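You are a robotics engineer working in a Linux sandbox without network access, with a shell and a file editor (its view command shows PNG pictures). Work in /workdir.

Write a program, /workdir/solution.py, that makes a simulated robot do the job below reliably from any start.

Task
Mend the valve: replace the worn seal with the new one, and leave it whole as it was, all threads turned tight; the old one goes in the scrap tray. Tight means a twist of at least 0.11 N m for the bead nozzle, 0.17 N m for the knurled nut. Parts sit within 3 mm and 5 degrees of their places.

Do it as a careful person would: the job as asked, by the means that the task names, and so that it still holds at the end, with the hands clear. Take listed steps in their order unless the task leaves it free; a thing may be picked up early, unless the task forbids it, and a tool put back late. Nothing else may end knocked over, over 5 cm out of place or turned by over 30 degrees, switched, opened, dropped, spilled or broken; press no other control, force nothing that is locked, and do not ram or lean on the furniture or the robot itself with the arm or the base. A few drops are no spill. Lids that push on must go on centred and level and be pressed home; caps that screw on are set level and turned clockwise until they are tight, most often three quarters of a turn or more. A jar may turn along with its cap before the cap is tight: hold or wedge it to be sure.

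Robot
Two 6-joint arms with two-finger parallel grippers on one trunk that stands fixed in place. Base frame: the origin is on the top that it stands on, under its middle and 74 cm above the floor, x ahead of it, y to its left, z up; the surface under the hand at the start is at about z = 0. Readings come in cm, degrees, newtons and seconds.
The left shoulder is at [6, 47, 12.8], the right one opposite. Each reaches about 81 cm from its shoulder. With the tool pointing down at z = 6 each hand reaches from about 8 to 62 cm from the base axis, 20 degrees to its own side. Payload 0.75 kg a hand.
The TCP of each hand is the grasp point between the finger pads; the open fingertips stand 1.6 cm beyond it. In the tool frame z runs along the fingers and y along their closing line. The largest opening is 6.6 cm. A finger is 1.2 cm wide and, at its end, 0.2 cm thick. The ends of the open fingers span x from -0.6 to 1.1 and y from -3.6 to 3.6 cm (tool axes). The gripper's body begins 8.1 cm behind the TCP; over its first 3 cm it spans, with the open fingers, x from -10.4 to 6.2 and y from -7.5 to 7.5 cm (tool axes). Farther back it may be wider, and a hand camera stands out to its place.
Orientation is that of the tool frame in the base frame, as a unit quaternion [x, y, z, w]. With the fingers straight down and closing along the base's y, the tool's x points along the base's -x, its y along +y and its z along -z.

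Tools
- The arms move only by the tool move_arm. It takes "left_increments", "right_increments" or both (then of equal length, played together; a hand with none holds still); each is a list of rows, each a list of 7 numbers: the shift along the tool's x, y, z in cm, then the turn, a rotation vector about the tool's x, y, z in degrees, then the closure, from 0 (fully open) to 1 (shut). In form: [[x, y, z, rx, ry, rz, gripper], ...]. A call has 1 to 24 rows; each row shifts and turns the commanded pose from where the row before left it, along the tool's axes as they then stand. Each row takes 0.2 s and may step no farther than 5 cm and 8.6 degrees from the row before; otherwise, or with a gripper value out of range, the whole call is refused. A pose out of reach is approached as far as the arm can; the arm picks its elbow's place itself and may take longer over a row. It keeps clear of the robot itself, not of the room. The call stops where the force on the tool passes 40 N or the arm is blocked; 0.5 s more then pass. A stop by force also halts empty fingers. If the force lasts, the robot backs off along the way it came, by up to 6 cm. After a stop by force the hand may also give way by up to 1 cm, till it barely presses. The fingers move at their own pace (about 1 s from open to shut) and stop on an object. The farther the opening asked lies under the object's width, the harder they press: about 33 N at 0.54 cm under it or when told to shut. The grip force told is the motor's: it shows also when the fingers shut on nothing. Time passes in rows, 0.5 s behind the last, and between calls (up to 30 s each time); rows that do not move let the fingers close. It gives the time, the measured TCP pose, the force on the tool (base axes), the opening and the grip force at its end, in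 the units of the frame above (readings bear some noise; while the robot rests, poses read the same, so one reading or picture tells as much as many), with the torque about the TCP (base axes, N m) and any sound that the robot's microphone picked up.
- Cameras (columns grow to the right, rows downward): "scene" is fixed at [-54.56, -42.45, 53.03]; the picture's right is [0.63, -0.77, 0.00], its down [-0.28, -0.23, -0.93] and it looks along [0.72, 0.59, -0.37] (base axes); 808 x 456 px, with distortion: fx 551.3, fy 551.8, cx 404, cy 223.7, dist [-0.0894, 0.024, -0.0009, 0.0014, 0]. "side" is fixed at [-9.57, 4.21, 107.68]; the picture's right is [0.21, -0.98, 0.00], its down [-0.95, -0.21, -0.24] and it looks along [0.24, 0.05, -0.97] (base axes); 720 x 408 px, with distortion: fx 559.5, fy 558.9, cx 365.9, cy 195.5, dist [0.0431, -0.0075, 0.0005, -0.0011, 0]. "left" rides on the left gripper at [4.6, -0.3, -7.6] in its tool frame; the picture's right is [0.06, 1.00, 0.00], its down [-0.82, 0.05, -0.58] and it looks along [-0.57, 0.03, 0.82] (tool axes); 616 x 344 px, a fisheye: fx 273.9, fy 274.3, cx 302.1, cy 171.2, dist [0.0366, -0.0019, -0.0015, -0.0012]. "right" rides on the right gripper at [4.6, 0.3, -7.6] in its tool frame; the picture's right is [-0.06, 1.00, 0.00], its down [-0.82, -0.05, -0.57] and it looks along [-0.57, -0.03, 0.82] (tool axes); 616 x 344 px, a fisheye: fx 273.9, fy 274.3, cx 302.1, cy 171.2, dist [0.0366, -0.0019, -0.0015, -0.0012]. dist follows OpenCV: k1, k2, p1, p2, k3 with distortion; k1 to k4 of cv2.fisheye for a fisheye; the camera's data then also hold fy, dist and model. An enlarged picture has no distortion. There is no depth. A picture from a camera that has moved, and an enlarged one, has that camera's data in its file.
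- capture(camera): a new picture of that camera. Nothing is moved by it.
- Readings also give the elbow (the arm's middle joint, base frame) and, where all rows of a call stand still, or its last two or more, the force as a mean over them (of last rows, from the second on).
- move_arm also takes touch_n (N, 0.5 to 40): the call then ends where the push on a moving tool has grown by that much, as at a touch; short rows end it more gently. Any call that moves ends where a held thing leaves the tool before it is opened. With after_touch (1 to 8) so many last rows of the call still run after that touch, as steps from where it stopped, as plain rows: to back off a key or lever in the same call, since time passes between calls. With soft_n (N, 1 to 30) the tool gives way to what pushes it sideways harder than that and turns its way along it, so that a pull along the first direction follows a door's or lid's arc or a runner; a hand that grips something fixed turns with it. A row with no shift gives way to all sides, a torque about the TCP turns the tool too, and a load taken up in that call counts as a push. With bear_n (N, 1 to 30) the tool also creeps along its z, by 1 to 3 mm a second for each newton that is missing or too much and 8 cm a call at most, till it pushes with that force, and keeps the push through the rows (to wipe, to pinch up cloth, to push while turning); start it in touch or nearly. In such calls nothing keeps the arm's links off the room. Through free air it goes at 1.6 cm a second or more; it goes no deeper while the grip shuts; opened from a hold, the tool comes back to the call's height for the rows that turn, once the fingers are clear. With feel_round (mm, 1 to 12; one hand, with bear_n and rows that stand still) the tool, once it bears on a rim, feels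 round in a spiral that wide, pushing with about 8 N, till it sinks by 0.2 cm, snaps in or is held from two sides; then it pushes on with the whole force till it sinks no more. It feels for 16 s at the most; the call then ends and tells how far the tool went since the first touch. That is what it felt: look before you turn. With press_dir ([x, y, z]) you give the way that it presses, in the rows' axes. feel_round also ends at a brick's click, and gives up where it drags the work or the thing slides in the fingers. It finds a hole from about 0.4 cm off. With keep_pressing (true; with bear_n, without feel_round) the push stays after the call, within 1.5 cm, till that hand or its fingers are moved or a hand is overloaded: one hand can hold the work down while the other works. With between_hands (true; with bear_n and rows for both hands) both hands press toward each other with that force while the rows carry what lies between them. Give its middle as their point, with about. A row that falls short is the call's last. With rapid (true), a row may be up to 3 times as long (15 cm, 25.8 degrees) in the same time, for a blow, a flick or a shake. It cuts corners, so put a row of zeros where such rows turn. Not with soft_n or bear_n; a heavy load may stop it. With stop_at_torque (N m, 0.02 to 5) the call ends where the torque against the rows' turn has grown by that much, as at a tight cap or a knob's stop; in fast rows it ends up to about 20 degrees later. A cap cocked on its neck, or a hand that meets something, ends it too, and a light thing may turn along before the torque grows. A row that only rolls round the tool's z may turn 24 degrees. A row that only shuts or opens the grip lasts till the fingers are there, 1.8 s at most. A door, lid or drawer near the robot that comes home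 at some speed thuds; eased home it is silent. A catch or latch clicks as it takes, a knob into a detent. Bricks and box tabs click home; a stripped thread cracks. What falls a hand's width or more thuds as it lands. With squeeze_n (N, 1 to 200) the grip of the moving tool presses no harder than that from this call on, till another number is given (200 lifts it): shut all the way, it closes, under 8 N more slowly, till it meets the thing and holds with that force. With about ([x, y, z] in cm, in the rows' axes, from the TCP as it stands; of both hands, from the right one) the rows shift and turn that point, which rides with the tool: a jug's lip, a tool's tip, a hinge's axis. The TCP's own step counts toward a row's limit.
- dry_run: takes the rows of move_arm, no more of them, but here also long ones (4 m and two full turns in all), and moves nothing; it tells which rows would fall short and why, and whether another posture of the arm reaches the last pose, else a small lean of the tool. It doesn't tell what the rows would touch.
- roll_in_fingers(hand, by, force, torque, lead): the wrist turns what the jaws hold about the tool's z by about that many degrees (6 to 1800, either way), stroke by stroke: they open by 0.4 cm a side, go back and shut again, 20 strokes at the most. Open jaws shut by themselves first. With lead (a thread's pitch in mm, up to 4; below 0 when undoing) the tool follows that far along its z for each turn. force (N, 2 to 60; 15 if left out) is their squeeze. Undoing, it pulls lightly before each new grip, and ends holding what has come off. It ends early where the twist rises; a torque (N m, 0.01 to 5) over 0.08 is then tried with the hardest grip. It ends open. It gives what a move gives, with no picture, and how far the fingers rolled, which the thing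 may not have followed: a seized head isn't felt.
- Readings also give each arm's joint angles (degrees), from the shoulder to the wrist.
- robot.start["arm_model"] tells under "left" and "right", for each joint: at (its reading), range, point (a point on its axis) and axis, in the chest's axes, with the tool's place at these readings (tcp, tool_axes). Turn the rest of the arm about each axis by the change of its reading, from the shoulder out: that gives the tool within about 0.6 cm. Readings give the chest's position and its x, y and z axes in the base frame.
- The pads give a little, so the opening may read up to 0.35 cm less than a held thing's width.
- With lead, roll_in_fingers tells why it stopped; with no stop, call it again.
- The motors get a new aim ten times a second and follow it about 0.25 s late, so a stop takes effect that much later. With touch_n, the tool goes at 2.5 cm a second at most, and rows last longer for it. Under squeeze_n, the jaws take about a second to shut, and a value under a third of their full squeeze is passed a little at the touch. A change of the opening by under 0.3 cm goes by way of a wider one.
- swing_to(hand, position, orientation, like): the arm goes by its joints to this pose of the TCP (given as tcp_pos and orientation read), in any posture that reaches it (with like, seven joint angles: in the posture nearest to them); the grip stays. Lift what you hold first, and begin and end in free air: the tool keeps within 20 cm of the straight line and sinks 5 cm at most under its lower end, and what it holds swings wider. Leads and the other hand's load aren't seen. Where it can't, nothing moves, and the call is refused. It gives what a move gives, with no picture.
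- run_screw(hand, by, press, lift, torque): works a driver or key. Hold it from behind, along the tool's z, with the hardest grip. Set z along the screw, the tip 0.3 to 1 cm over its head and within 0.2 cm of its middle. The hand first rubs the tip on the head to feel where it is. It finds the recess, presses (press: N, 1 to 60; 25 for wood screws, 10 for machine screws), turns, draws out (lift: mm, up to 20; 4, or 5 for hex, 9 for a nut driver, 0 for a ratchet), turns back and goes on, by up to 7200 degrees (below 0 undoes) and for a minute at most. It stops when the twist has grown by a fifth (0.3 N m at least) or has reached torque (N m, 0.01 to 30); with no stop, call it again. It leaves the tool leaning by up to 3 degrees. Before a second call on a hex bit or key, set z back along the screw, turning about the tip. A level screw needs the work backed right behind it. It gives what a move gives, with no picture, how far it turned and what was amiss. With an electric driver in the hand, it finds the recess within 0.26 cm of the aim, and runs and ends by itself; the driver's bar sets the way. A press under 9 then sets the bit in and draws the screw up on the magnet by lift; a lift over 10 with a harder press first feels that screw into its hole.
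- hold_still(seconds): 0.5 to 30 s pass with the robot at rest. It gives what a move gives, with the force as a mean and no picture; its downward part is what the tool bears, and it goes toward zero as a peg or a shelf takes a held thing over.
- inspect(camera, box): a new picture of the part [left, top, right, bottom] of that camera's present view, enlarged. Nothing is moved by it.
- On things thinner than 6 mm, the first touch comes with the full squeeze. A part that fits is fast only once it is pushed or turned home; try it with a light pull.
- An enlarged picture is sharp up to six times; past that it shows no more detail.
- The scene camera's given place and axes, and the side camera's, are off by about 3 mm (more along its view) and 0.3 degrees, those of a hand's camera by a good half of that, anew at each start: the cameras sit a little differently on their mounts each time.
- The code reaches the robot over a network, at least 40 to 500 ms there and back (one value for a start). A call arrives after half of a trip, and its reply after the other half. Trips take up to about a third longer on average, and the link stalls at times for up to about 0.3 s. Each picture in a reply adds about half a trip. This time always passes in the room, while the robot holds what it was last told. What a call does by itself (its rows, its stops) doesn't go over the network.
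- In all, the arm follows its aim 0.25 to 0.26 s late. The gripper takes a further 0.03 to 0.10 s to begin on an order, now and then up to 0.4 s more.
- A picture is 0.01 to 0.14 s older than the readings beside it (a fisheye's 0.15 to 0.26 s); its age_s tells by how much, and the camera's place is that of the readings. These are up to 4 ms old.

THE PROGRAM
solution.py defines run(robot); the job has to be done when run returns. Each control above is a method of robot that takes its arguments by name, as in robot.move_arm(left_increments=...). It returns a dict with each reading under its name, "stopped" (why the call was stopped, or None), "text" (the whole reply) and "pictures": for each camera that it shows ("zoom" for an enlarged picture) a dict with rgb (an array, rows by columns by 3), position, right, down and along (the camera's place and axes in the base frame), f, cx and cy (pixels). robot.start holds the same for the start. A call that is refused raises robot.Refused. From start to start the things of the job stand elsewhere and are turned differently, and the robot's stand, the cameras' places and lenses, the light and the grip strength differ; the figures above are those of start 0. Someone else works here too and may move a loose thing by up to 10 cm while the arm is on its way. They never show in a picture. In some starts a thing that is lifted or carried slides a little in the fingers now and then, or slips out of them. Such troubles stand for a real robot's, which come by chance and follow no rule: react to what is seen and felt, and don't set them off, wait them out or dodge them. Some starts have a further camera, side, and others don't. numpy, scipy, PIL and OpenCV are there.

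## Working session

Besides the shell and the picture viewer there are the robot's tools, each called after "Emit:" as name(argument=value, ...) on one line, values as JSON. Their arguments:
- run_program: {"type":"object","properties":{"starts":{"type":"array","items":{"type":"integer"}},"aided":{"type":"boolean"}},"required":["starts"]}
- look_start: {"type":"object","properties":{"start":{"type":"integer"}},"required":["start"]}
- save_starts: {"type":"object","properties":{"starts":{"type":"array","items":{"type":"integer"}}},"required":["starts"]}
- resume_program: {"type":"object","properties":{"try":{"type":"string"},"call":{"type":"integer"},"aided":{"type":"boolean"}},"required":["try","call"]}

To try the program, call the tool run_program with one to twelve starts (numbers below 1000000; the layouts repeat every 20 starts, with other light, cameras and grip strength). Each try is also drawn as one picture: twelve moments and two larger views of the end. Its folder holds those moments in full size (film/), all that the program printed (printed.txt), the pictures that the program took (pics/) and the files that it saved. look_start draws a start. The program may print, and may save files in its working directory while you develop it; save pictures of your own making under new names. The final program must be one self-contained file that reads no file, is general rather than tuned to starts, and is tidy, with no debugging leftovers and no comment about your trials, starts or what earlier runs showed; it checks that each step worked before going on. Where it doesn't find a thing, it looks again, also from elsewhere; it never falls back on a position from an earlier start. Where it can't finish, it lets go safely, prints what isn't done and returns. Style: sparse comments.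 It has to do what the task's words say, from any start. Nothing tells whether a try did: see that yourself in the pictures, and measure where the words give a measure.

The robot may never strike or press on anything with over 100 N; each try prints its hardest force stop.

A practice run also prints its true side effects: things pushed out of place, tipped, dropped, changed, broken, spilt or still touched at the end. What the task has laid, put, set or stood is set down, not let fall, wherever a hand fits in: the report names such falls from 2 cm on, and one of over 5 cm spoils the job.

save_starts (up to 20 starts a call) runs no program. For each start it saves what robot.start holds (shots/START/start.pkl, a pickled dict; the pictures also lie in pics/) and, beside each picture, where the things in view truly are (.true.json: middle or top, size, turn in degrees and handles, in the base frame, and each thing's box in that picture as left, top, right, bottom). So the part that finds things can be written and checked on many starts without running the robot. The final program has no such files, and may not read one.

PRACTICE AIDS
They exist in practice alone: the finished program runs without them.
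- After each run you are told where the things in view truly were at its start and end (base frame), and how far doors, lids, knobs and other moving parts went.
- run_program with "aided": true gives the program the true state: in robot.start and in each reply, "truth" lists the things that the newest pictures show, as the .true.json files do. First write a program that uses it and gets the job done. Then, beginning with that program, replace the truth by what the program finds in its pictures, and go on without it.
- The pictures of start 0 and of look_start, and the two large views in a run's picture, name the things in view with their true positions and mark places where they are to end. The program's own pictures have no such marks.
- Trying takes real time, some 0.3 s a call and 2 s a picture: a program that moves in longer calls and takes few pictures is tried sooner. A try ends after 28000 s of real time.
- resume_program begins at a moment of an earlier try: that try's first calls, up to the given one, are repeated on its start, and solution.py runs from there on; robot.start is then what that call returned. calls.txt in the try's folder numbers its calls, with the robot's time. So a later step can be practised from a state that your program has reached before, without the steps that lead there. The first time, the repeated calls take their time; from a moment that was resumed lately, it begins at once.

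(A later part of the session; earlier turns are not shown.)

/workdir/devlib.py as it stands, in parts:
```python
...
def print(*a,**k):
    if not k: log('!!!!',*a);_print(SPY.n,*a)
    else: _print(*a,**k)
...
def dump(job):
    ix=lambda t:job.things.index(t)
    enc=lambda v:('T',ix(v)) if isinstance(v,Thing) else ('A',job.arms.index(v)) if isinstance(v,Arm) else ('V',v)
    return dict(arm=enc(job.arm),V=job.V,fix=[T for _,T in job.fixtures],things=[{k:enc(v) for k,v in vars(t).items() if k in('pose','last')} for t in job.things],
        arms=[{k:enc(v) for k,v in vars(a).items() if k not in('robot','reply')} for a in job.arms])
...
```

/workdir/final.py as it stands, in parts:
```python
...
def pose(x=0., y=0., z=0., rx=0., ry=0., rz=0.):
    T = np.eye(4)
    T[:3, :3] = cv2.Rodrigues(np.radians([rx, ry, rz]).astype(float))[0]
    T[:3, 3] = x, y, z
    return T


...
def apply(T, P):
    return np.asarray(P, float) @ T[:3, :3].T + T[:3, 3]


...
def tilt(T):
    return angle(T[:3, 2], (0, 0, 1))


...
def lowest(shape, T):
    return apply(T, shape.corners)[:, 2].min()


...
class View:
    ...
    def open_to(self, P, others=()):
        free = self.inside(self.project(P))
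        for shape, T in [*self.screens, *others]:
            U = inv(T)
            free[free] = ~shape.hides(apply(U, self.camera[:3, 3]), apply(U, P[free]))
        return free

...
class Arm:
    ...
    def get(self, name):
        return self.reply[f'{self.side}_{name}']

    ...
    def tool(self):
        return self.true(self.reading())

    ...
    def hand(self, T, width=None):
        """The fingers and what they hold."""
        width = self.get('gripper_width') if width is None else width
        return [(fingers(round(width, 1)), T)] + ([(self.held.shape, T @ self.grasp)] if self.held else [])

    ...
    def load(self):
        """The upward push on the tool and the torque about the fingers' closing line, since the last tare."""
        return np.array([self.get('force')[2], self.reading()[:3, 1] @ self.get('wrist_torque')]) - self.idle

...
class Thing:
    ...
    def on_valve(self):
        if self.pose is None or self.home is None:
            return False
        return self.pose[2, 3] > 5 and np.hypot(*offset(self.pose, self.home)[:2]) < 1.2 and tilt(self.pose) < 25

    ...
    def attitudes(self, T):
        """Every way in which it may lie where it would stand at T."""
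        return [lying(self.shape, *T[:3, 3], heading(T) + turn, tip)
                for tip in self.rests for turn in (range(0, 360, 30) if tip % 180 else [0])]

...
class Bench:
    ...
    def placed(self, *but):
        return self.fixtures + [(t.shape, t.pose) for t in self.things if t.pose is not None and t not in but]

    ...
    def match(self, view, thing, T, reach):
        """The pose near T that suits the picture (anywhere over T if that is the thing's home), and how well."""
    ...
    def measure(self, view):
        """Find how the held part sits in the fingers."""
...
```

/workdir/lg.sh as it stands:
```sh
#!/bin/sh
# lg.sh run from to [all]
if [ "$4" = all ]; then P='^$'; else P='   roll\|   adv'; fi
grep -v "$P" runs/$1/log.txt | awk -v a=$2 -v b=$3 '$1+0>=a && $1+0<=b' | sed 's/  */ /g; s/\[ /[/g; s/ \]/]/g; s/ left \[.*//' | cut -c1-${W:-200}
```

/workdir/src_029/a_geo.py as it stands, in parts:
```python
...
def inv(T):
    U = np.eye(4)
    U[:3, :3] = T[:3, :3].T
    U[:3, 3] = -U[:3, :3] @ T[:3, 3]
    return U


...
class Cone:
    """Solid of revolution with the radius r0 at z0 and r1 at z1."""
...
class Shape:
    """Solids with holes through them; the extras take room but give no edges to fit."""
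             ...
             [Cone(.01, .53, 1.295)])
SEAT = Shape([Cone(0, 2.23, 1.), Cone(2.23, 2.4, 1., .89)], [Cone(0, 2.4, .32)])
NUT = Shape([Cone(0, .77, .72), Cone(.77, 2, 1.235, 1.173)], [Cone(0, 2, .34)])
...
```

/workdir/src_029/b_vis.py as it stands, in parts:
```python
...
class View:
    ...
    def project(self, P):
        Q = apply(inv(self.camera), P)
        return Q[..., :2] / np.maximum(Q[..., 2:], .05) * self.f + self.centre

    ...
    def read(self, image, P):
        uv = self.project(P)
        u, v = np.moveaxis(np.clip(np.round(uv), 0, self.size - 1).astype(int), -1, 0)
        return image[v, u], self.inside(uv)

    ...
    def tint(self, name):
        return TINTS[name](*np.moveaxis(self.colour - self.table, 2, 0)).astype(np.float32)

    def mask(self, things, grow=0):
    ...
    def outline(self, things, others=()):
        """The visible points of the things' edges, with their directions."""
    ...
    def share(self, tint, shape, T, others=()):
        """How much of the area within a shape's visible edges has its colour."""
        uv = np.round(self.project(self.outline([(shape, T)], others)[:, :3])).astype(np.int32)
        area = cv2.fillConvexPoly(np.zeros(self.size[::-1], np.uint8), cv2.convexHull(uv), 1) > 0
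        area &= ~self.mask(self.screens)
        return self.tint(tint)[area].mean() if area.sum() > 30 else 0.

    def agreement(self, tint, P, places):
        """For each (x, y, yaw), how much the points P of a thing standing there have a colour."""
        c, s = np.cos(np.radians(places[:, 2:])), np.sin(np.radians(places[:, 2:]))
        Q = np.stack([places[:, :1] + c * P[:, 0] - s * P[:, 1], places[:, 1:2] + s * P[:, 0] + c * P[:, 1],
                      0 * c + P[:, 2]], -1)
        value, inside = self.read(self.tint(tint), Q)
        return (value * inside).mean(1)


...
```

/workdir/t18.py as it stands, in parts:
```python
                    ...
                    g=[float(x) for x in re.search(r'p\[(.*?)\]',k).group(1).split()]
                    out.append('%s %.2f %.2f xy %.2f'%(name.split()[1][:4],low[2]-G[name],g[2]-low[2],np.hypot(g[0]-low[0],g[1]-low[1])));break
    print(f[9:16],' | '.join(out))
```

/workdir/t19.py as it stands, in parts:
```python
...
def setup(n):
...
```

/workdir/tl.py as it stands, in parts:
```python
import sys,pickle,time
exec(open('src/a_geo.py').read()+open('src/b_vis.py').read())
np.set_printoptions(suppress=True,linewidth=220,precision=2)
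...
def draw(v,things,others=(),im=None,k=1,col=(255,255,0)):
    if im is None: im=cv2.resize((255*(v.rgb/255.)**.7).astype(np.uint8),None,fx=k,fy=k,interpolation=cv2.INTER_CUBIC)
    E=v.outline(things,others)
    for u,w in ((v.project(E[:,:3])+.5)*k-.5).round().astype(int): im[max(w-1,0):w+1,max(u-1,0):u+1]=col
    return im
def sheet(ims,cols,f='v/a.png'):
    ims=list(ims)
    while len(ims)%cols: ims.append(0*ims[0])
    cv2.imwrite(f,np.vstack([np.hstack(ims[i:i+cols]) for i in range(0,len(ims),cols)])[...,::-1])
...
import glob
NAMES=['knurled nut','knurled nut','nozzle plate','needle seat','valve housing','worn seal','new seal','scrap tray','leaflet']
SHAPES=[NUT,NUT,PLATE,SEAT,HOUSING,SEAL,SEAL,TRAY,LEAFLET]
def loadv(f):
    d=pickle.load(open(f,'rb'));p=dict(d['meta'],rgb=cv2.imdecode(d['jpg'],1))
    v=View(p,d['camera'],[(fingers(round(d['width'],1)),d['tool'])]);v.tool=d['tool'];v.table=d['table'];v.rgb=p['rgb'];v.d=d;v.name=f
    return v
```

View /workdir/v/a.png

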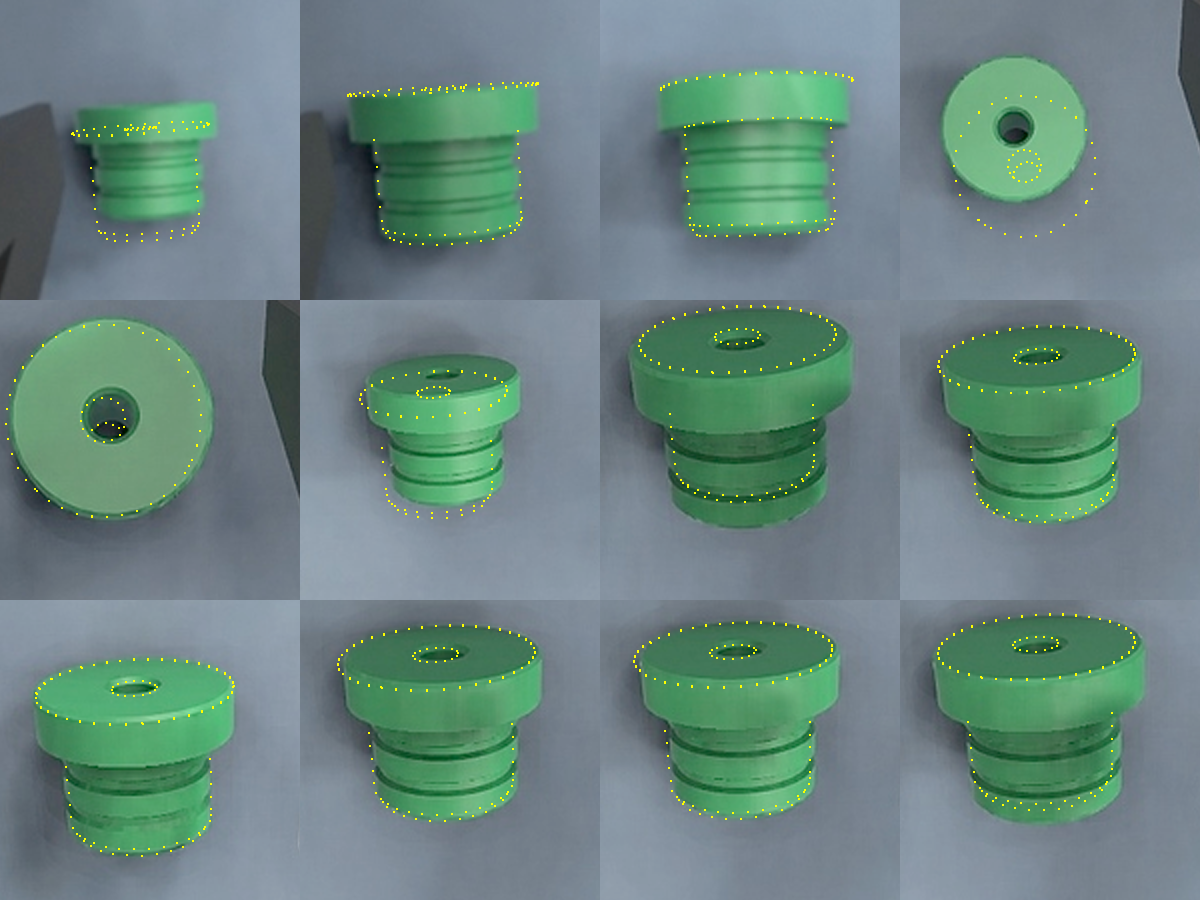

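```bash
cd /workdir; python3 - <<'E'
import re
def sub(f,a,b):
    s=open(f).read();assert s.count(a)==1,(f,a,s.count(a));open(f,'w').write(s.replace(a,b))
sub('src/b_vis.py','''    def agreement(self, tint, P, places):''','''    def overlap(self, shape, T, others=()):
        """How well a shape's silhouette matches what stands out from the table there, from 0 to 1."""
        area, seen = self.mask([(shape, T)]), ~self.mask(self.screens)
        rim = self.mask([(shape, T)], int(np.sqrt(area.sum()) / 5)) & ~self.mask(others) & ~area
        filled = 1 - self.tint('table')
        return filled[area & seen].sum() / (filled[rim & seen].sum() + (area & seen).sum() + 1)

    def agreement(self, tint, P, places):''')
E
cat > t25.py <<'E'
from tl import *
cases=pickle.load(open('cases_tip.pkl','rb'));ims=[];rng=np.random.default_rng(int(sys.argv[2]) if len(sys.argv)>2 else 0)
import t19
j=t19.setup(0);G=t19.__dict__
SEAL2=G['Shape']([G['Cone'](0,.53,1.3),G['Cone'](.53,1.855,1.),G['Cone'](1.855,2,1.,.91)],[G['Cone'](0,2,.3)])
res=[]
for n,(f,k,c,tl) in enumerate(cases):
    if n%2!=int(sys.argv[1]): continue
    v=loadv(f);th=j.things[k]
    for t,T in zip(j.things,v.d['poses']): t.pose=T if T is not None and np.linalg.norm(T[:3,3]-c)>3 else None
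    if k==0 and j.things[0].pose is not None: th=j.things[1]
    if k==6: th.shape=SEAL2
    j.fixtures=j.fixtures[:1];T0=pose(*(c[:2]+rng.normal(0,.3,2)),0,rz=rng.uniform(0,360));others=j.placed(th)
    fits=[j.match(v,th,T,1.5) for T in th.attitudes(T0)]
    res.append((f,k,c,tl,[(T,q,len(v.outline([(th.shape,T)],others)),v.overlap(th.shape,T,others),v.share(th.tint,th.shape,T,others) if q>.3 else 0,lowest(th.shape,T)) for T,q in fits]))
pickle.dump(res,open('res%s.pkl'%sys.argv[1],'wb'))
E
time (OMP_NUM_THREADS=1 python3 t25.py 0 & OMP_NUM_THREADS=1 python3 t25.py 1; wait)
cat > t26.py <<'E'
from tl import *
res=sorted(pickle.load(open('res0.pkl','rb'))+pickle.load(open('res1.pkl','rb')),key=lambda r:r[0])
keys=dict(old=lambda h:(h[1]-.45)*h[2],ov=lambda h:h[3],q_ov=lambda h:h[1]+h[3],q_2ov=lambda h:h[1]+2*h[3],q_2ov_z=lambda h:h[1]+2*h[3]-.1*h[5]**2)
for name,key in keys.items():
    bad=[];Z=[]
    for f,k,c,tl,H in res:
        h=max(H,key=key);T=h[0];m=apply(T,[0,0,1.2 if k==3 else 1]);e=m-c;Z.append(e[2])
        if abs(tilt(T)-tl)>10 or abs(e[2])>.7 or h[1]<.52: bad.append('%s:%d/%d z%.1f q%.2f'%(f[14:-4],tilt(T),tl,e[2],h[1]))
    print(name,len(bad),np.std(Z).round(2),bad)
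ims=[]
for f,k,c,tl,H in res:
    if k==6 and len(ims)%3: pass
    h=max(H,key=keys['q_2ov_z']);v=loadv(f);u,w=v.project(c).round().astype(int);im=draw(v,[(SHAPES[k],h[0])])
    im=np.pad(im,((100,100),(100,100),(0,0)))[w+100-66:w+100+66,u+100-66:u+100+66].copy();cv2.putText(im,'%s %.2f %.2f'%(f[-7:-4],h[1],h[3]),(1,12),0,.45,(255,0,0),1);ims.append(im)
sheet(ims,10)
E
python3 t26.py
```

```text
old 5 0.18 ['5/v0189:56/90 z-0.2 q0.59', '5/v0194:0/90 z-0.2 q0.00', '12/v0552:0/55 z-0.2 q0.00', '12/v0591:0/180 z-0.2 q0.80', '12/v0596:0/180 z-0.2 q0.79']
ov 15 0.19 ['13/v0084:56/90 z-0.3 q0.62', '13/v0102:56/90 z-0.4 q0.48', '13/v0140:91/55 z0.4 q0.42', '13/v0147:179/55 z-0.2 q0.39', '5/v0124:56/90 z-0.1 q0.57', '5/v0133:56/90 z-0.1 q0.59', '5/v0189:56/90 z-0.1 q0.00', '5/v0194:0/90 z-0.2 q0.00', '7/v0098:92/180 z0.0 q0.48', '7/v0104:55/180 z0.0 q0.57', '12/v0552:0/55 z-0.2 q0.00', '12/v0812:91/55 z-0.3 q0.51', '12/v0822:55/55 z0.2 q0.38', '12/v0827:55/55 z-0.7 q0.43', '12/v0832:0/55 z-0.6 q0.41']
q_ov 5 0.17 ['5/v0189:56/90 z-0.1 q0.71', '5/v0194:0/90 z-0.2 q0.00', '12/v0552:0/55 z-0.2 q0.00', '12/v0591:0/180 z-0.2 q0.80', '12/v0596:0/180 z-0.2 q0.79']
q_2ov 5 0.18 ['13/v0084:0/90 z-0.6 q0.66', '5/v0189:0/90 z-0.2 q0.67', '5/v0194:0/90 z-0.2 q0.00', '12/v0552:0/55 z-0.2 q0.00', '12/v0596:0/180 z-0.2 q0.79']
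q_2ov_z 5 0.18 ['13/v0084:0/90 z-0.6 q0.66', '5/v0189:0/90 z-0.2 q0.67', '5/v0194:0/90 z-0.2 q0.00', '12/v0552:0/55 z-0.2 q0.00', '12/v0596:0/180 z-0.2 q0.79']
real	2m35.079s
user	5m3.748s
sys	0m1.173s
```

View /workdir/v/a.png

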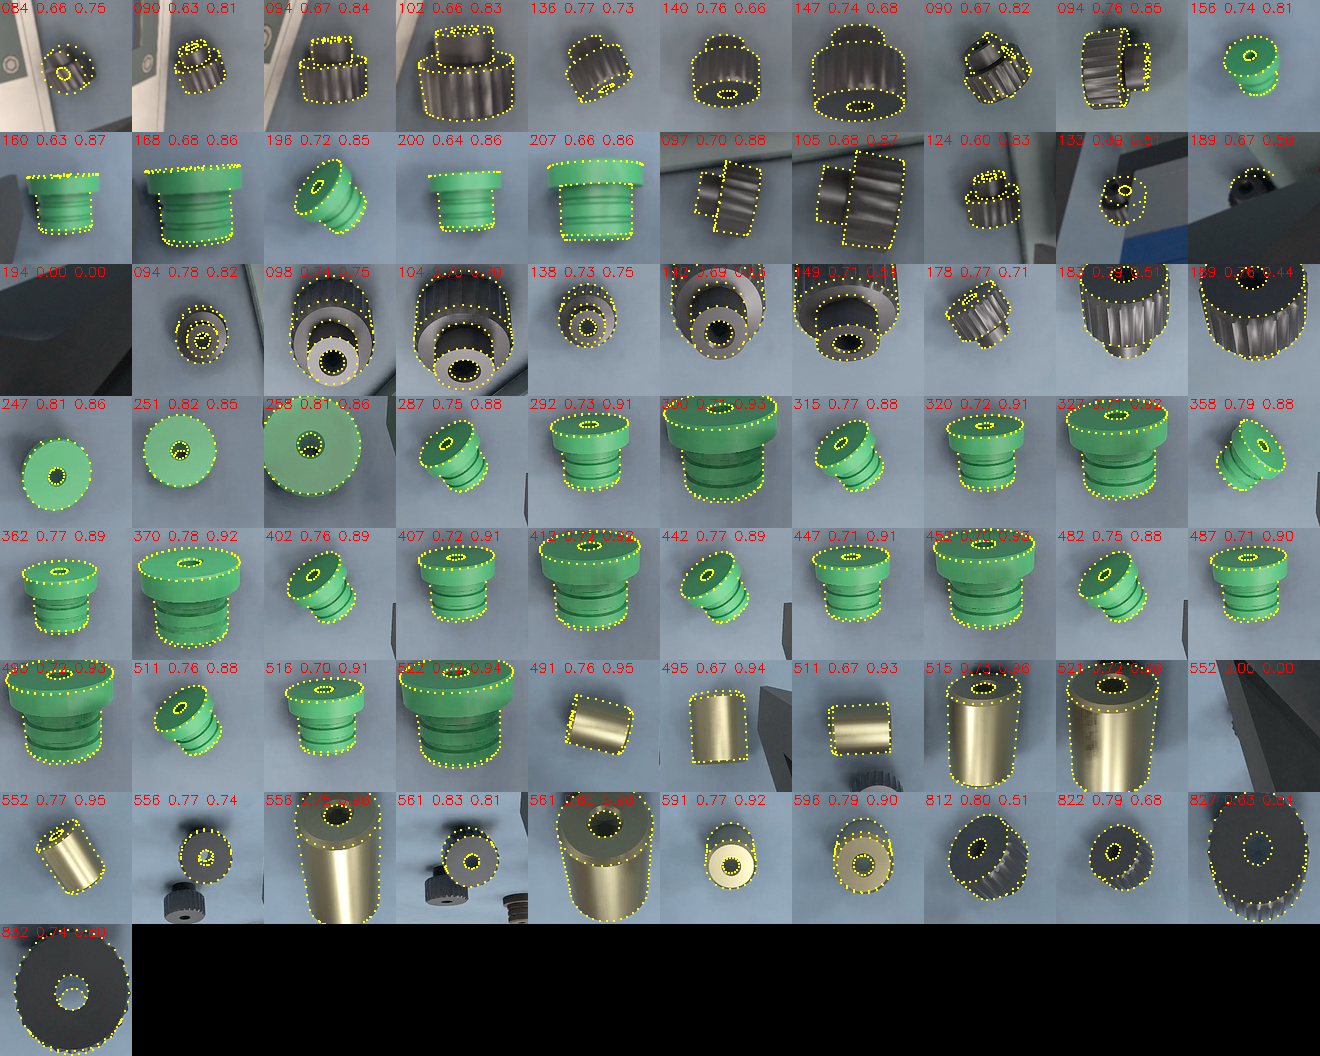

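```bash
cd /workdir; W=190 ./lg.sh 029_start12 585 660 | grep "spot\|measure" | cut -c1-190; cat > t27.py <<'E'
from tl import *
ims=[]
for f in sys.argv[1:]:
    v=loadv('runs/'+f+'.pkl');t=[t for t in v.d['truth'] if t['name']=='needle seat']
    c=np.array(t[0]['centre'])-v.d['V'] if t else apply(v.d['poses'][3],[0,0,1.2]);u,w=v.project(c).round().astype(int)
    im=np.pad((255*(v.rgb/255.)**.7).astype(np.uint8),((100,100),(100,100),(0,0)))[w+100-75:w+100+75,u+100-75:u+100+75];im=cv2.resize(im,None,fx=2,fy=2,interpolation=cv2.INTER_CUBIC)
    cv2.putText(im,f[4:]+' %s'%(t[0]['tilt'] if t else ''),(1,16),0,.55,(255,0,0),2);ims.append(im)
sheet(ims,4)
E
ls runs/029_start12/v0[456]*.pkl | sed 's/.*v0//; s/.pkl//' | tr '\n' ' '; python3 t27.py 029_start12/v0468 029_start12/v0474 029_start12/v0596 029_start12/v0602 029_start12/v0515 029_start12/v0521 029_start12/v0556 029_start12/v0561 029_start12/v0491 029_start12/v0495 029_start12/v0511 029_start12/v0552
```

```text
 591 929.3 spot needle seat True [0.8, 0.61, 0.76, 'sh0.65'] p[4.68 -18. -0.2] t[-0. -0.] y44.7 tilt 0 exp [4.72 -18.02 0.] TRUE [([4.9, -18.0, 1.2], 113.0, 180)]
 596 936.9 spot needle seat True [0.78, 'sh0.71'] p[4.71 -17.96 -0.2] t[-0. -0.] y44.7 tilt 0 exp [4.68 -18. -0.2] TRUE [([4.9, -18.0, 1.2], 113.0, 180)]
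 601 942.4 spot needle seat True [0.76, 'sh0.68'] p[4.7 -17.92 -0.14] t[-0. -0.] y44.7 tilt 0 exp [4.71 -17.96 -0.2] TRUE [([4.9, -18.0, 1.2], 113.0, 180)]
 617 962.5 measure needle seat True [0.79, 0.79] slid [0.07 0.06 -0.02 -0.24 -0.05 -0.] g [0.24 0.06 2.89] slant -0.1 p[-0.02 0.02 14.82] t[0.3 0.2] y90.0 TRUE [([0.0, 0.0, 16.0], 128.0, 179
 640 992.3 spot needle seat True [0.8, 'sh0.83'] p[0.03 0.01 9.] t[0.1 -0.1] y-0.0 tilt 0 exp [0. 0. 9.] TRUE [([0.0, 0.0, 10.2], 128.0, 180)]
 644 998.7 spot nozzle plate True [0.82, 'sh0.91'] p[-19.27 -10.44 0.06] t[0.1 -0.1] y-0.4 tilt 0 exp [-19.27 -10.34 0.12] TRUE [([-19.1, -10.8, 1.4], -1.0, 0)]
 650 1005.5 spot nozzle plate True [0.82, 'sh0.89'] p[-19.32 -10.38 0.09] t[0.1 -0.2] y-0.3 tilt 0 exp [-19.27 -10.44 0.06] TRUE [([-19.1, -10.8, 1.4], -1.0, 0)]
404 409 424 439 462 469 474 488 491 495 501 508 511 515 521 533 549 552 556 561 573 588 591 596 601 617 640 644 650 664 687 693 699 Traceback (most recent call last):
  File "/workdir/t27.py", line 4, in <module>
    v=loadv('runs/'+f+'.pkl');t=[t for t in v.d['truth'] if t['name']=='needle seat']
  File "/workdir/tl.py", line 25, in loadv
    d=pickle.load(open(f,'rb'));p=dict(d['meta'],rgb=cv2.imdecode(d['jpg'],1))
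                  ~~~~^^^^^^^^
FileNotFoundError: [Errno 2] No such file or directory: 'runs/029_start12/v0468.pkl'
```

```bash
cd /workdir; python3 t27.py 029_start12/v0469 029_start12/v0474 029_start12/v0596 029_start12/v0601 029_start12/v0515 029_start12/v0521 029_start12/v0556 029_start12/v0561 029_start12/v0491 029_start12/v0495 029_start12/v0617 029_start12/v0640
```

```text
(no output)
```

View /workdir/v/a.png

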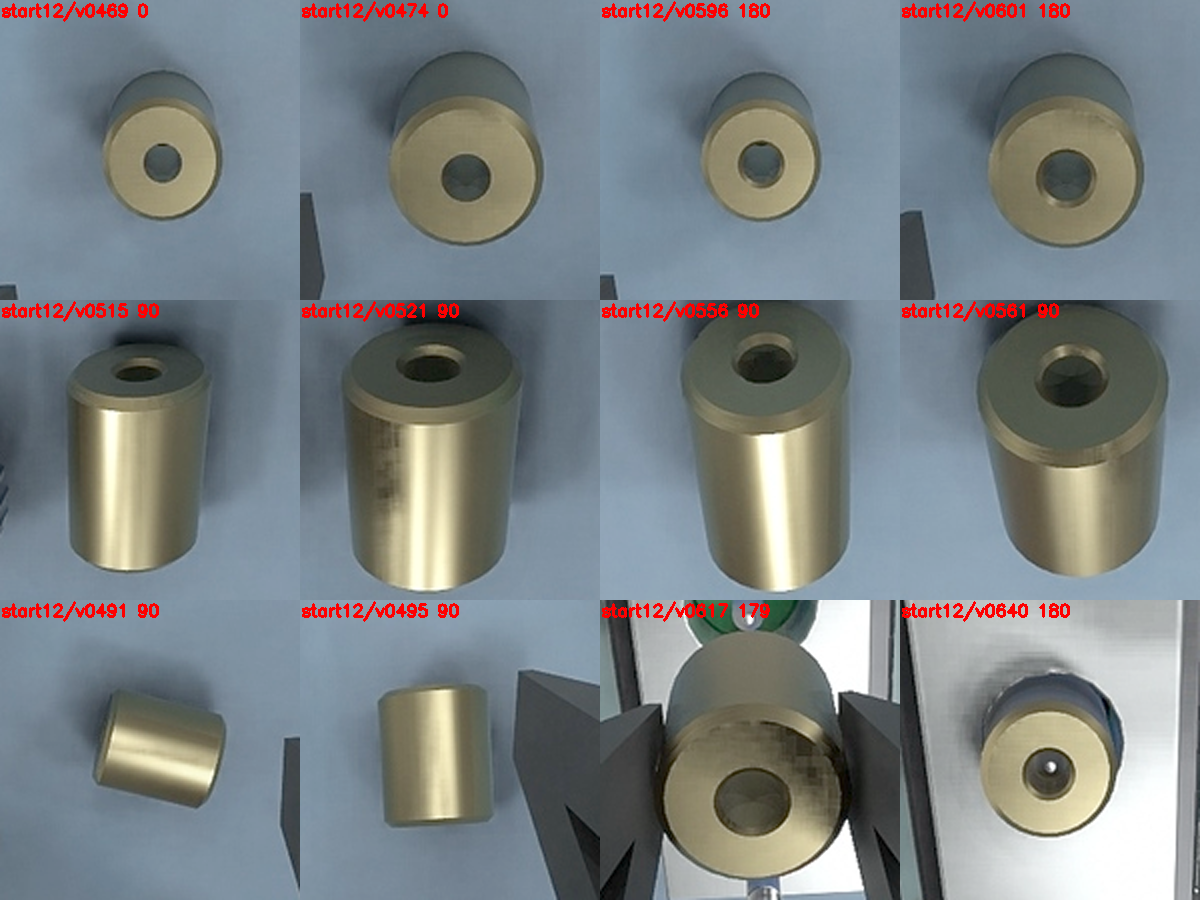

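```bash
cd /workdir; python3 - <<'E'
def sub(f,a,b):
    s=open(f).read();assert s.count(a)==1,(f,a,s.count(a));open(f,'w').write(s.replace(a,b))
sub('src/a_geo.py','''SEAT = Shape([Cone(0, 2.23, 1.), Cone(2.23, 2.4, 1., .89)], [Cone(0, 2.4, .32)])''','''SEAT = Shape([Cone(0, .15, .89, 1.), Cone(.15, 2.25, 1.), Cone(2.25, 2.4, 1., .89)], [Cone(0, 2.4, .32)])''')
E
cat > t28.py <<'E'
from tl import *
import t19
j=t19.setup(0);th=j.seat;j.fixtures=j.fixtures[:1]
def prof(v,T):
    eye=apply(inv(T),v.camera[:3,3]);z=2.4*(eye[2]>1.2);face=abs(eye[2]-z)/np.linalg.norm(eye-(0,0,z))
    R=np.arange(.24,.57,.02);a=np.linspace(0,2*np.pi,48,endpoint=False)
    P=np.stack([R[:,None]*np.cos(a),R[:,None]*np.sin(a),z+0*R[:,None]*a],-1)
    S=cv2.remap(v.grey,v.project(apply(T,P)).astype(np.float32),None,cv2.INTER_LINEAR)
    d=np.linalg.norm(S-S[-3:].mean(0),axis=2).mean(1)
    return face,v.f/np.linalg.norm(eye-(0,0,z)),d,(d[6]-d[-5])/(d[1:3].mean()-d[-5])
for f in sorted(glob.glob('runs/029_*/v*.pkl')):
    d=pickle.load(open(f,'rb'))
    t=[t for t in d['truth'] if t['name']=='needle seat']
    if not t or d['held'] or d['meta']['f']<400: continue
    t=t[0];c=np.array(t['centre'])-d['V'];Q=apply(inv(d['camera']),c)
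    if Q[2]>24 or c[2]>3 or np.hypot(*Q[:2])>.45*Q[2]+5: continue
    v=loadv(f)
    for x,T in zip(j.things,d['poses']): x.pose=T
    others=j.placed(th)
    if not v.open_to(c[None],others)[0] or (t['tilt']<20 and np.linalg.norm(d['tool'][:2,3]-c[:2])>4): continue
    T,q=max((j.match(v,th,T,1.) for T in (th.attitudes(pose(*c[:2]))[1:7] if 20<t['tilt']<160 else [pose(*c[:2])])),key=lambda h:h[1])
    face,pp,p,s=prof(v,T);print(f[14:-4],t['tilt'],'q%.2f z%.2f face %.2f px %.0f'%(q,apply(T,[0,0,1.2])[2]-c[2],face,pp),'s %.2f'%s,p[:12].round(1))
E
python3 t28.py
```

```text
0/v0272 0 q0.73 z0.01 face 0.95 px 31 s 0.09 [4.  3.6 3.  2.3 1.5 0.8 0.4 0.2 0.2 0.1 0.1 0.1]
0/v0503 0 q0.73 z-0.05 face 0.96 px 28 s 0.11 [5.9 5.3 4.4 3.2 2.1 1.2 0.6 0.3 0.2 0.2 0.1 0.1]
0/v0508 0 q0.75 z-0.02 face 0.93 px 37 s 0.08 [5.8 5.4 4.6 3.4 2.1 1.  0.5 0.3 0.3 0.2 0.2 0.2]
11/v0254 0 q0.74 z-0.18 face 0.95 px 31 s 0.06 [8.7 8.4 7.4 5.5 3.3 1.5 0.6 0.4 0.4 0.3 0.2 0.2]
11/v0489 0 q0.77 z-0.14 face 0.97 px 28 s 0.09 [6.4 6.1 5.4 4.1 2.7 1.4 0.7 0.5 0.4 0.4 0.3 0.3]
11/v0495 0 q0.77 z-0.03 face 0.93 px 37 s 0.07 [7.5 7.4 6.6 5.  2.9 1.3 0.7 0.6 0.5 0.4 0.4 0.3]
12/v0250 0 q0.78 z-0.12 face 0.95 px 32 s 0.08 [4.4 4.4 4.1 3.3 2.  0.8 0.4 0.3 0.2 0.1 0.1 0.1]
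12/v0469 0 q0.82 z-0.18 face 0.97 px 28 s 0.08 [6.1 6.1 5.8 4.8 3.1 1.4 0.5 0.3 0.2 0.2 0.1 0.1]
12/v0474 0 q0.79 z-0.10 face 0.93 px 38 s 0.05 [5.8 5.8 5.6 4.6 2.7 1.  0.4 0.3 0.3 0.2 0.2 0.2]
12/v0491 90 q0.74 z-0.01 face 0.07 px 23 s 0.65 [0.7 0.7 0.7 0.6 0.6 0.6 0.5 0.4 0.4 0.3 0.3 0.2]
12/v0495 90 q0.65 z0.23 face 0.02 px 27 s 0.54 [0.3 0.3 0.3 0.3 0.3 0.2 0.2 0.2 0.2 0.1 0.1 0.1]
12/v0511 90 q0.60 z0.42 face 0.05 px 24 s 0.64 [1.  1.  0.9 0.9 0.8 0.8 0.7 0.7 0.6 0.5 0.5 0.4]
12/v0515 90 q0.74 z0.02 face 0.34 px 30 s 0.59 [3.3 3.2 3.1 2.9 2.6 2.3 1.9 1.4 0.9 0.6 0.3 0.2]
12/v0521 90 q0.72 z-0.01 face 0.47 px 41 s 0.74 [3.7 3.7 3.6 3.6 3.4 3.2 2.7 2.  1.1 0.5 0.2 0.2]
12/v0552 90 q0.78 z0.03 face 0.24 px 23 s 0.54 [2.  1.8 1.7 1.6 1.4 1.2 1.  0.9 0.7 0.5 0.4 0.3]
12/v0556 90 q0.71 z-0.15 face 0.57 px 33 s 0.76 [4.  4.  3.8 3.7 3.5 3.3 3.  2.2 1.2 0.4 0.2 0.1]
12/v0561 90 q0.76 z-0.18 face 0.76 px 44 s 0.81 [3.4 3.4 3.5 3.5 3.3 3.1 2.8 2.  0.9 0.2 0.1 0.1]
12/v0591 180 q0.80 z-0.09 face 0.93 px 25 s 0.65 [13.8 13.6 13.2 12.7 12.  10.8  8.8  6.1  3.3  1.3  0.4  0.2]
12/v0596 180 q0.80 z-0.14 face 0.96 px 28 s 0.77 [6.  5.9 5.8 5.6 5.5 5.2 4.6 3.2 1.7 0.6 0.2 0.1]
12/v0601 180 q0.76 z-0.12 face 0.94 px 38 s 0.68 [5.4 5.4 5.1 4.6 4.1 3.9 3.6 2.6 1.1 0.3 0.2 0.2]
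14/v0251 0 q0.77 z0.03 face 0.95 px 33 s 0.11 [5.4 5.2 4.6 3.5 2.2 1.1 0.7 0.5 0.4 0.4 0.3 0.2]
14/v0499 0 q0.79 z0.01 face 0.97 px 28 s 0.09 [6.6 6.3 5.5 4.1 2.5 1.2 0.7 0.6 0.5 0.5 0.4 0.3]
14/v0505 0 q0.78 z0.03 face 0.93 px 39 s 0.08 [7.5 7.4 6.6 4.9 2.7 1.2 0.7 0.6 0.6 0.5 0.4 0.3]
17/v0251 0 q0.76 z-0.07 face 0.95 px 31 s 0.08 [7.6 7.3 6.3 4.7 2.8 1.3 0.7 0.6 0.5 0.4 0.3 0.3]
17/v0497 0 q0.78 z-0.09 face 0.96 px 28 s 0.09 [5.8 5.5 4.7 3.6 2.2 1.1 0.6 0.4 0.3 0.3 0.2 0.2]
17/v0502 0 q0.78 z-0.06 face 0.93 px 37 s 0.06 [8.3 8.1 7.3 5.4 3.  1.2 0.7 0.6 0.5 0.4 0.4 0.3]
19/v0267 0 q0.73 z-0.12 face 0.95 px 33 s 0.10 [7.6 7.  6.  4.5 2.9 1.6 0.9 0.6 0.5 0.4 0.4 0.3]
19/v0493 0 q0.70 z-0.24 face 0.97 px 28 s 0.15 [6.8 6.3 5.3 4.1 2.8 1.8 1.1 0.7 0.5 0.4 0.3 0.3]
19/v0498 0 q0.75 z-0.08 face 0.93 px 38 s 0.07 [8.6 8.1 6.9 5.  2.9 1.4 0.7 0.5 0.4 0.3 0.3 0.2]
2/v0248 0 q0.80 z-0.07 face 0.95 px 31 s 0.08 [6.  6.  5.5 4.5 2.8 1.4 0.7 0.5 0.4 0.4 0.3 0.3]
2/v0488 0 q0.81 z-0.08 face 0.96 px 28 s 0.09 [6.6 6.5 6.  4.7 2.9 1.4 0.7 0.5 0.4 0.3 0.3 0.2]
2/v0493 0 q0.80 z-0.06 face 0.94 px 37 s 0.05 [8.5 8.5 8.  6.3 3.5 1.2 0.6 0.5 0.4 0.4 0.3 0.3]
4/v0264 0 q0.80 z0.00 face 0.95 px 32 s 0.08 [5.  4.9 4.5 3.6 2.1 0.9 0.5 0.4 0.3 0.2 0.2 0.2]
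4/v0536 0 q0.77 z-0.13 face 0.96 px 28 s 0.07 [7.7 7.5 6.9 5.4 3.4 1.6 0.6 0.4 0.3 0.2 0.2 0.1]
4/v0553 0 q0.79 z-0.06 face 0.93 px 26 s 0.06 [13.2 12.4 10.6  7.9  4.8  2.3  0.8  0.5  0.4  0.3  0.2  0.2]
4/v0559 0 q0.76 z0.06 face 0.96 px 29 s 0.28 [1.8 1.7 1.6 1.3 1.  0.7 0.6 0.4 0.3 0.3 0.2 0.2]
4/v0566 0 q0.73 z0.07 face 0.93 px 38 s 0.11 [2.2 2.1 2.  1.6 1.  0.5 0.3 0.2 0.2 0.1 0.1 0.1]
4/v0591 0 q0.80 z-0.03 face 0.95 px 31 s 0.08 [5.1 5.  4.6 3.7 2.3 1.  0.5 0.4 0.3 0.2 0.2 0.2]
4/v0596 0 q0.78 z-0.07 face 0.96 px 29 s 0.07 [7.7 7.6 6.9 5.4 3.3 1.4 0.6 0.4 0.3 0.2 0.2 0.1]
4/v0601 0 q0.79 z-0.01 face 0.93 px 38 s 0.04 [8.2 8.2 7.8 6.2 3.4 1.1 0.5 0.4 0.3 0.2 0.2 0.2]
6/v0251 0 q0.73 z-0.03 face 0.95 px 32 s 0.12 [5.3 5.  4.4 3.3 2.  1.1 0.7 0.5 0.4 0.3 0.2 0.2]
6/v0476 0 q0.76 z-0.04 face 0.96 px 28 s 0.19 [4.3 4.  3.5 2.8 1.9 1.3 0.9 0.7 0.5 0.4 0.3 0.2]
6/v0482 0 q0.74 z-0.00 face 0.93 px 37 s 0.21 [3.5 3.3 3.1 2.6 1.9 1.3 0.9 0.8 0.6 0.6 0.5 0.4]
8/v0250 0 q0.79 z-0.03 face 0.95 px 32 s 0.09 [5.3 5.1 4.6 3.6 2.2 1.1 0.6 0.4 0.3 0.3 0.2 0.2]
8/v0564 0 q0.78 z-0.06 face 0.96 px 28 s 0.12 [5.1 4.8 4.3 3.3 2.  1.1 0.7 0.5 0.4 0.4 0.3 0.3]
8/v0569 0 q0.75 z-0.01 face 0.93 px 38 s 0.25 [3.4 3.3 3.1 2.6 1.9 1.3 1.  0.9 0.8 0.7 0.5 0.4]
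```

```bash
cd /workdir; cat > t29.py <<'E'
from tl import *
import t19
j=t19.setup(0);G=t19.__dict__;j.fixtures=j.fixtures[:1]
SEAL2=G['Shape']([G['Cone'](0,.53,1.3),G['Cone'](.53,1.855,1.),G['Cone'](1.855,2,1.,.91)],[G['Cone'](0,2,.3)]);S1=G['SEAL']
R={};ims=[]
for f in sorted(glob.glob('runs/029_*/v*.pkl')):
  d=pickle.load(open(f,'rb'))
  for name,th in(('seal',j.seal),('worn seal',j.worn)):
    t=[t for t in d['truth'] if t['name']==name]
    if not t or d['meta']['f']<400: continue
    t=t[0];c=np.array(t['centre'])-d['V']
    if np.linalg.norm(d['tool'][:2,3]-c[:2])>1.5 or d['tool'][2,3]-c[2]>13: continue
    if d['held'] and d['held']!=th.name: continue
    v=loadv(f)
    for x,T in zip(j.things,d['poses']): x.pose=T
    if not d['held'] and c[2]>5 and j.housing.on_valve(): continue
    out=[]
    for S in(S1,SEAL2):
        th.shape=S
        if d['held']:
            a=j.arm;a.held=th;a.grasp=d['grasp'];a.reply={a.side+'_gripper_width':d['width']};v.screens=a.hand(v.tool);qs=[];fit=v.fit
            ok=j.measure(v);T=v.tool@a.grasp;q=ok;a.held=None;kind='held';v.screens=v.screens[:1]
        else:
            T,q=j.match(v,th,th.home if c[2]>5 else pose(*c[:2]+(.2,-.2)),1.);kind='home' if c[2]>5 else 'loose'
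        out.append([*(apply(T,[0,0,1])-c),tilt(T)-t['tilt'],q])
        if S is SEAL2 and len(R.get((name,kind),[]))<3:
            u,w=v.project(c).round().astype(int);im=np.pad(draw(v,[(S,T)]),((100,100),(100,100),(0,0)))[w+100-100:w+100+100,u+100-100:u+100+100];ims.append(im)
    R.setdefault((name,kind),[]).append(out)
for k,o in R.items():
    o=np.array(o,float);print(k,len(o))
    for i in(0,1): print('   mean',o[:,i].mean(0),'sd',o[:,i].std(0),'minq',o[:,i,4].min().round(2))
sheet(ims,6)
E
python3 t29.py
```

```text
('worn seal', 'home') 11
   mean [ 0.   -0.01  0.23  2.22  0.71] sd [0.03 0.07 0.63 1.86 0.05] minq 0.57
   mean [ 0.   -0.02  0.25  0.9   0.7 ] sd [0.03 0.07 0.62 1.1  0.06] minq 0.53
('worn seal', 'held') 20
   mean [0.04 0.01 0.08 1.38 1.  ] sd [0.14 0.13 0.12 1.81 0.  ] minq 1.0
   mean [0.04 0.01 0.09 1.55 1.  ] sd [0.14 0.13 0.12 1.84 0.  ] minq 1.0
('worn seal', 'loose') 39
   mean [ 0.05  0.01 -0.    0.    0.73] sd [0.1  0.13 0.08 0.   0.03] minq 0.64
   mean [0.05 0.01 0.03 0.   0.74] sd [0.1  0.12 0.08 0.   0.03] minq 0.65
('seal', 'loose') 24
   mean [-0.04  0.04 -0.07  0.    0.74] sd [0.07 0.05 0.1  0.   0.03] minq 0.69
   mean [-0.04  0.03 -0.03  0.    0.75] sd [0.07 0.05 0.08 0.   0.03] minq 0.7
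('seal', 'held') 15
   mean [-0.01  0.02  0.09  0.9   1.  ] sd [0.03 0.05 0.1  1.77 0.  ] minq 1.0
   mean [-0.01  0.04  0.09  1.04  1.  ] sd [0.03 0.04 0.09 1.88 0.  ] minq 1.0
('seal', 'home') 20
   mean [ 0.   -0.03  1.08  3.92  0.63] sd [0.05 0.16 1.01 2.67 0.11] minq 0.47
   mean [ 0.   -0.03  1.06  3.17  0.61] sd [0.05 0.15 0.96 3.4  0.13] minq 0.45
```

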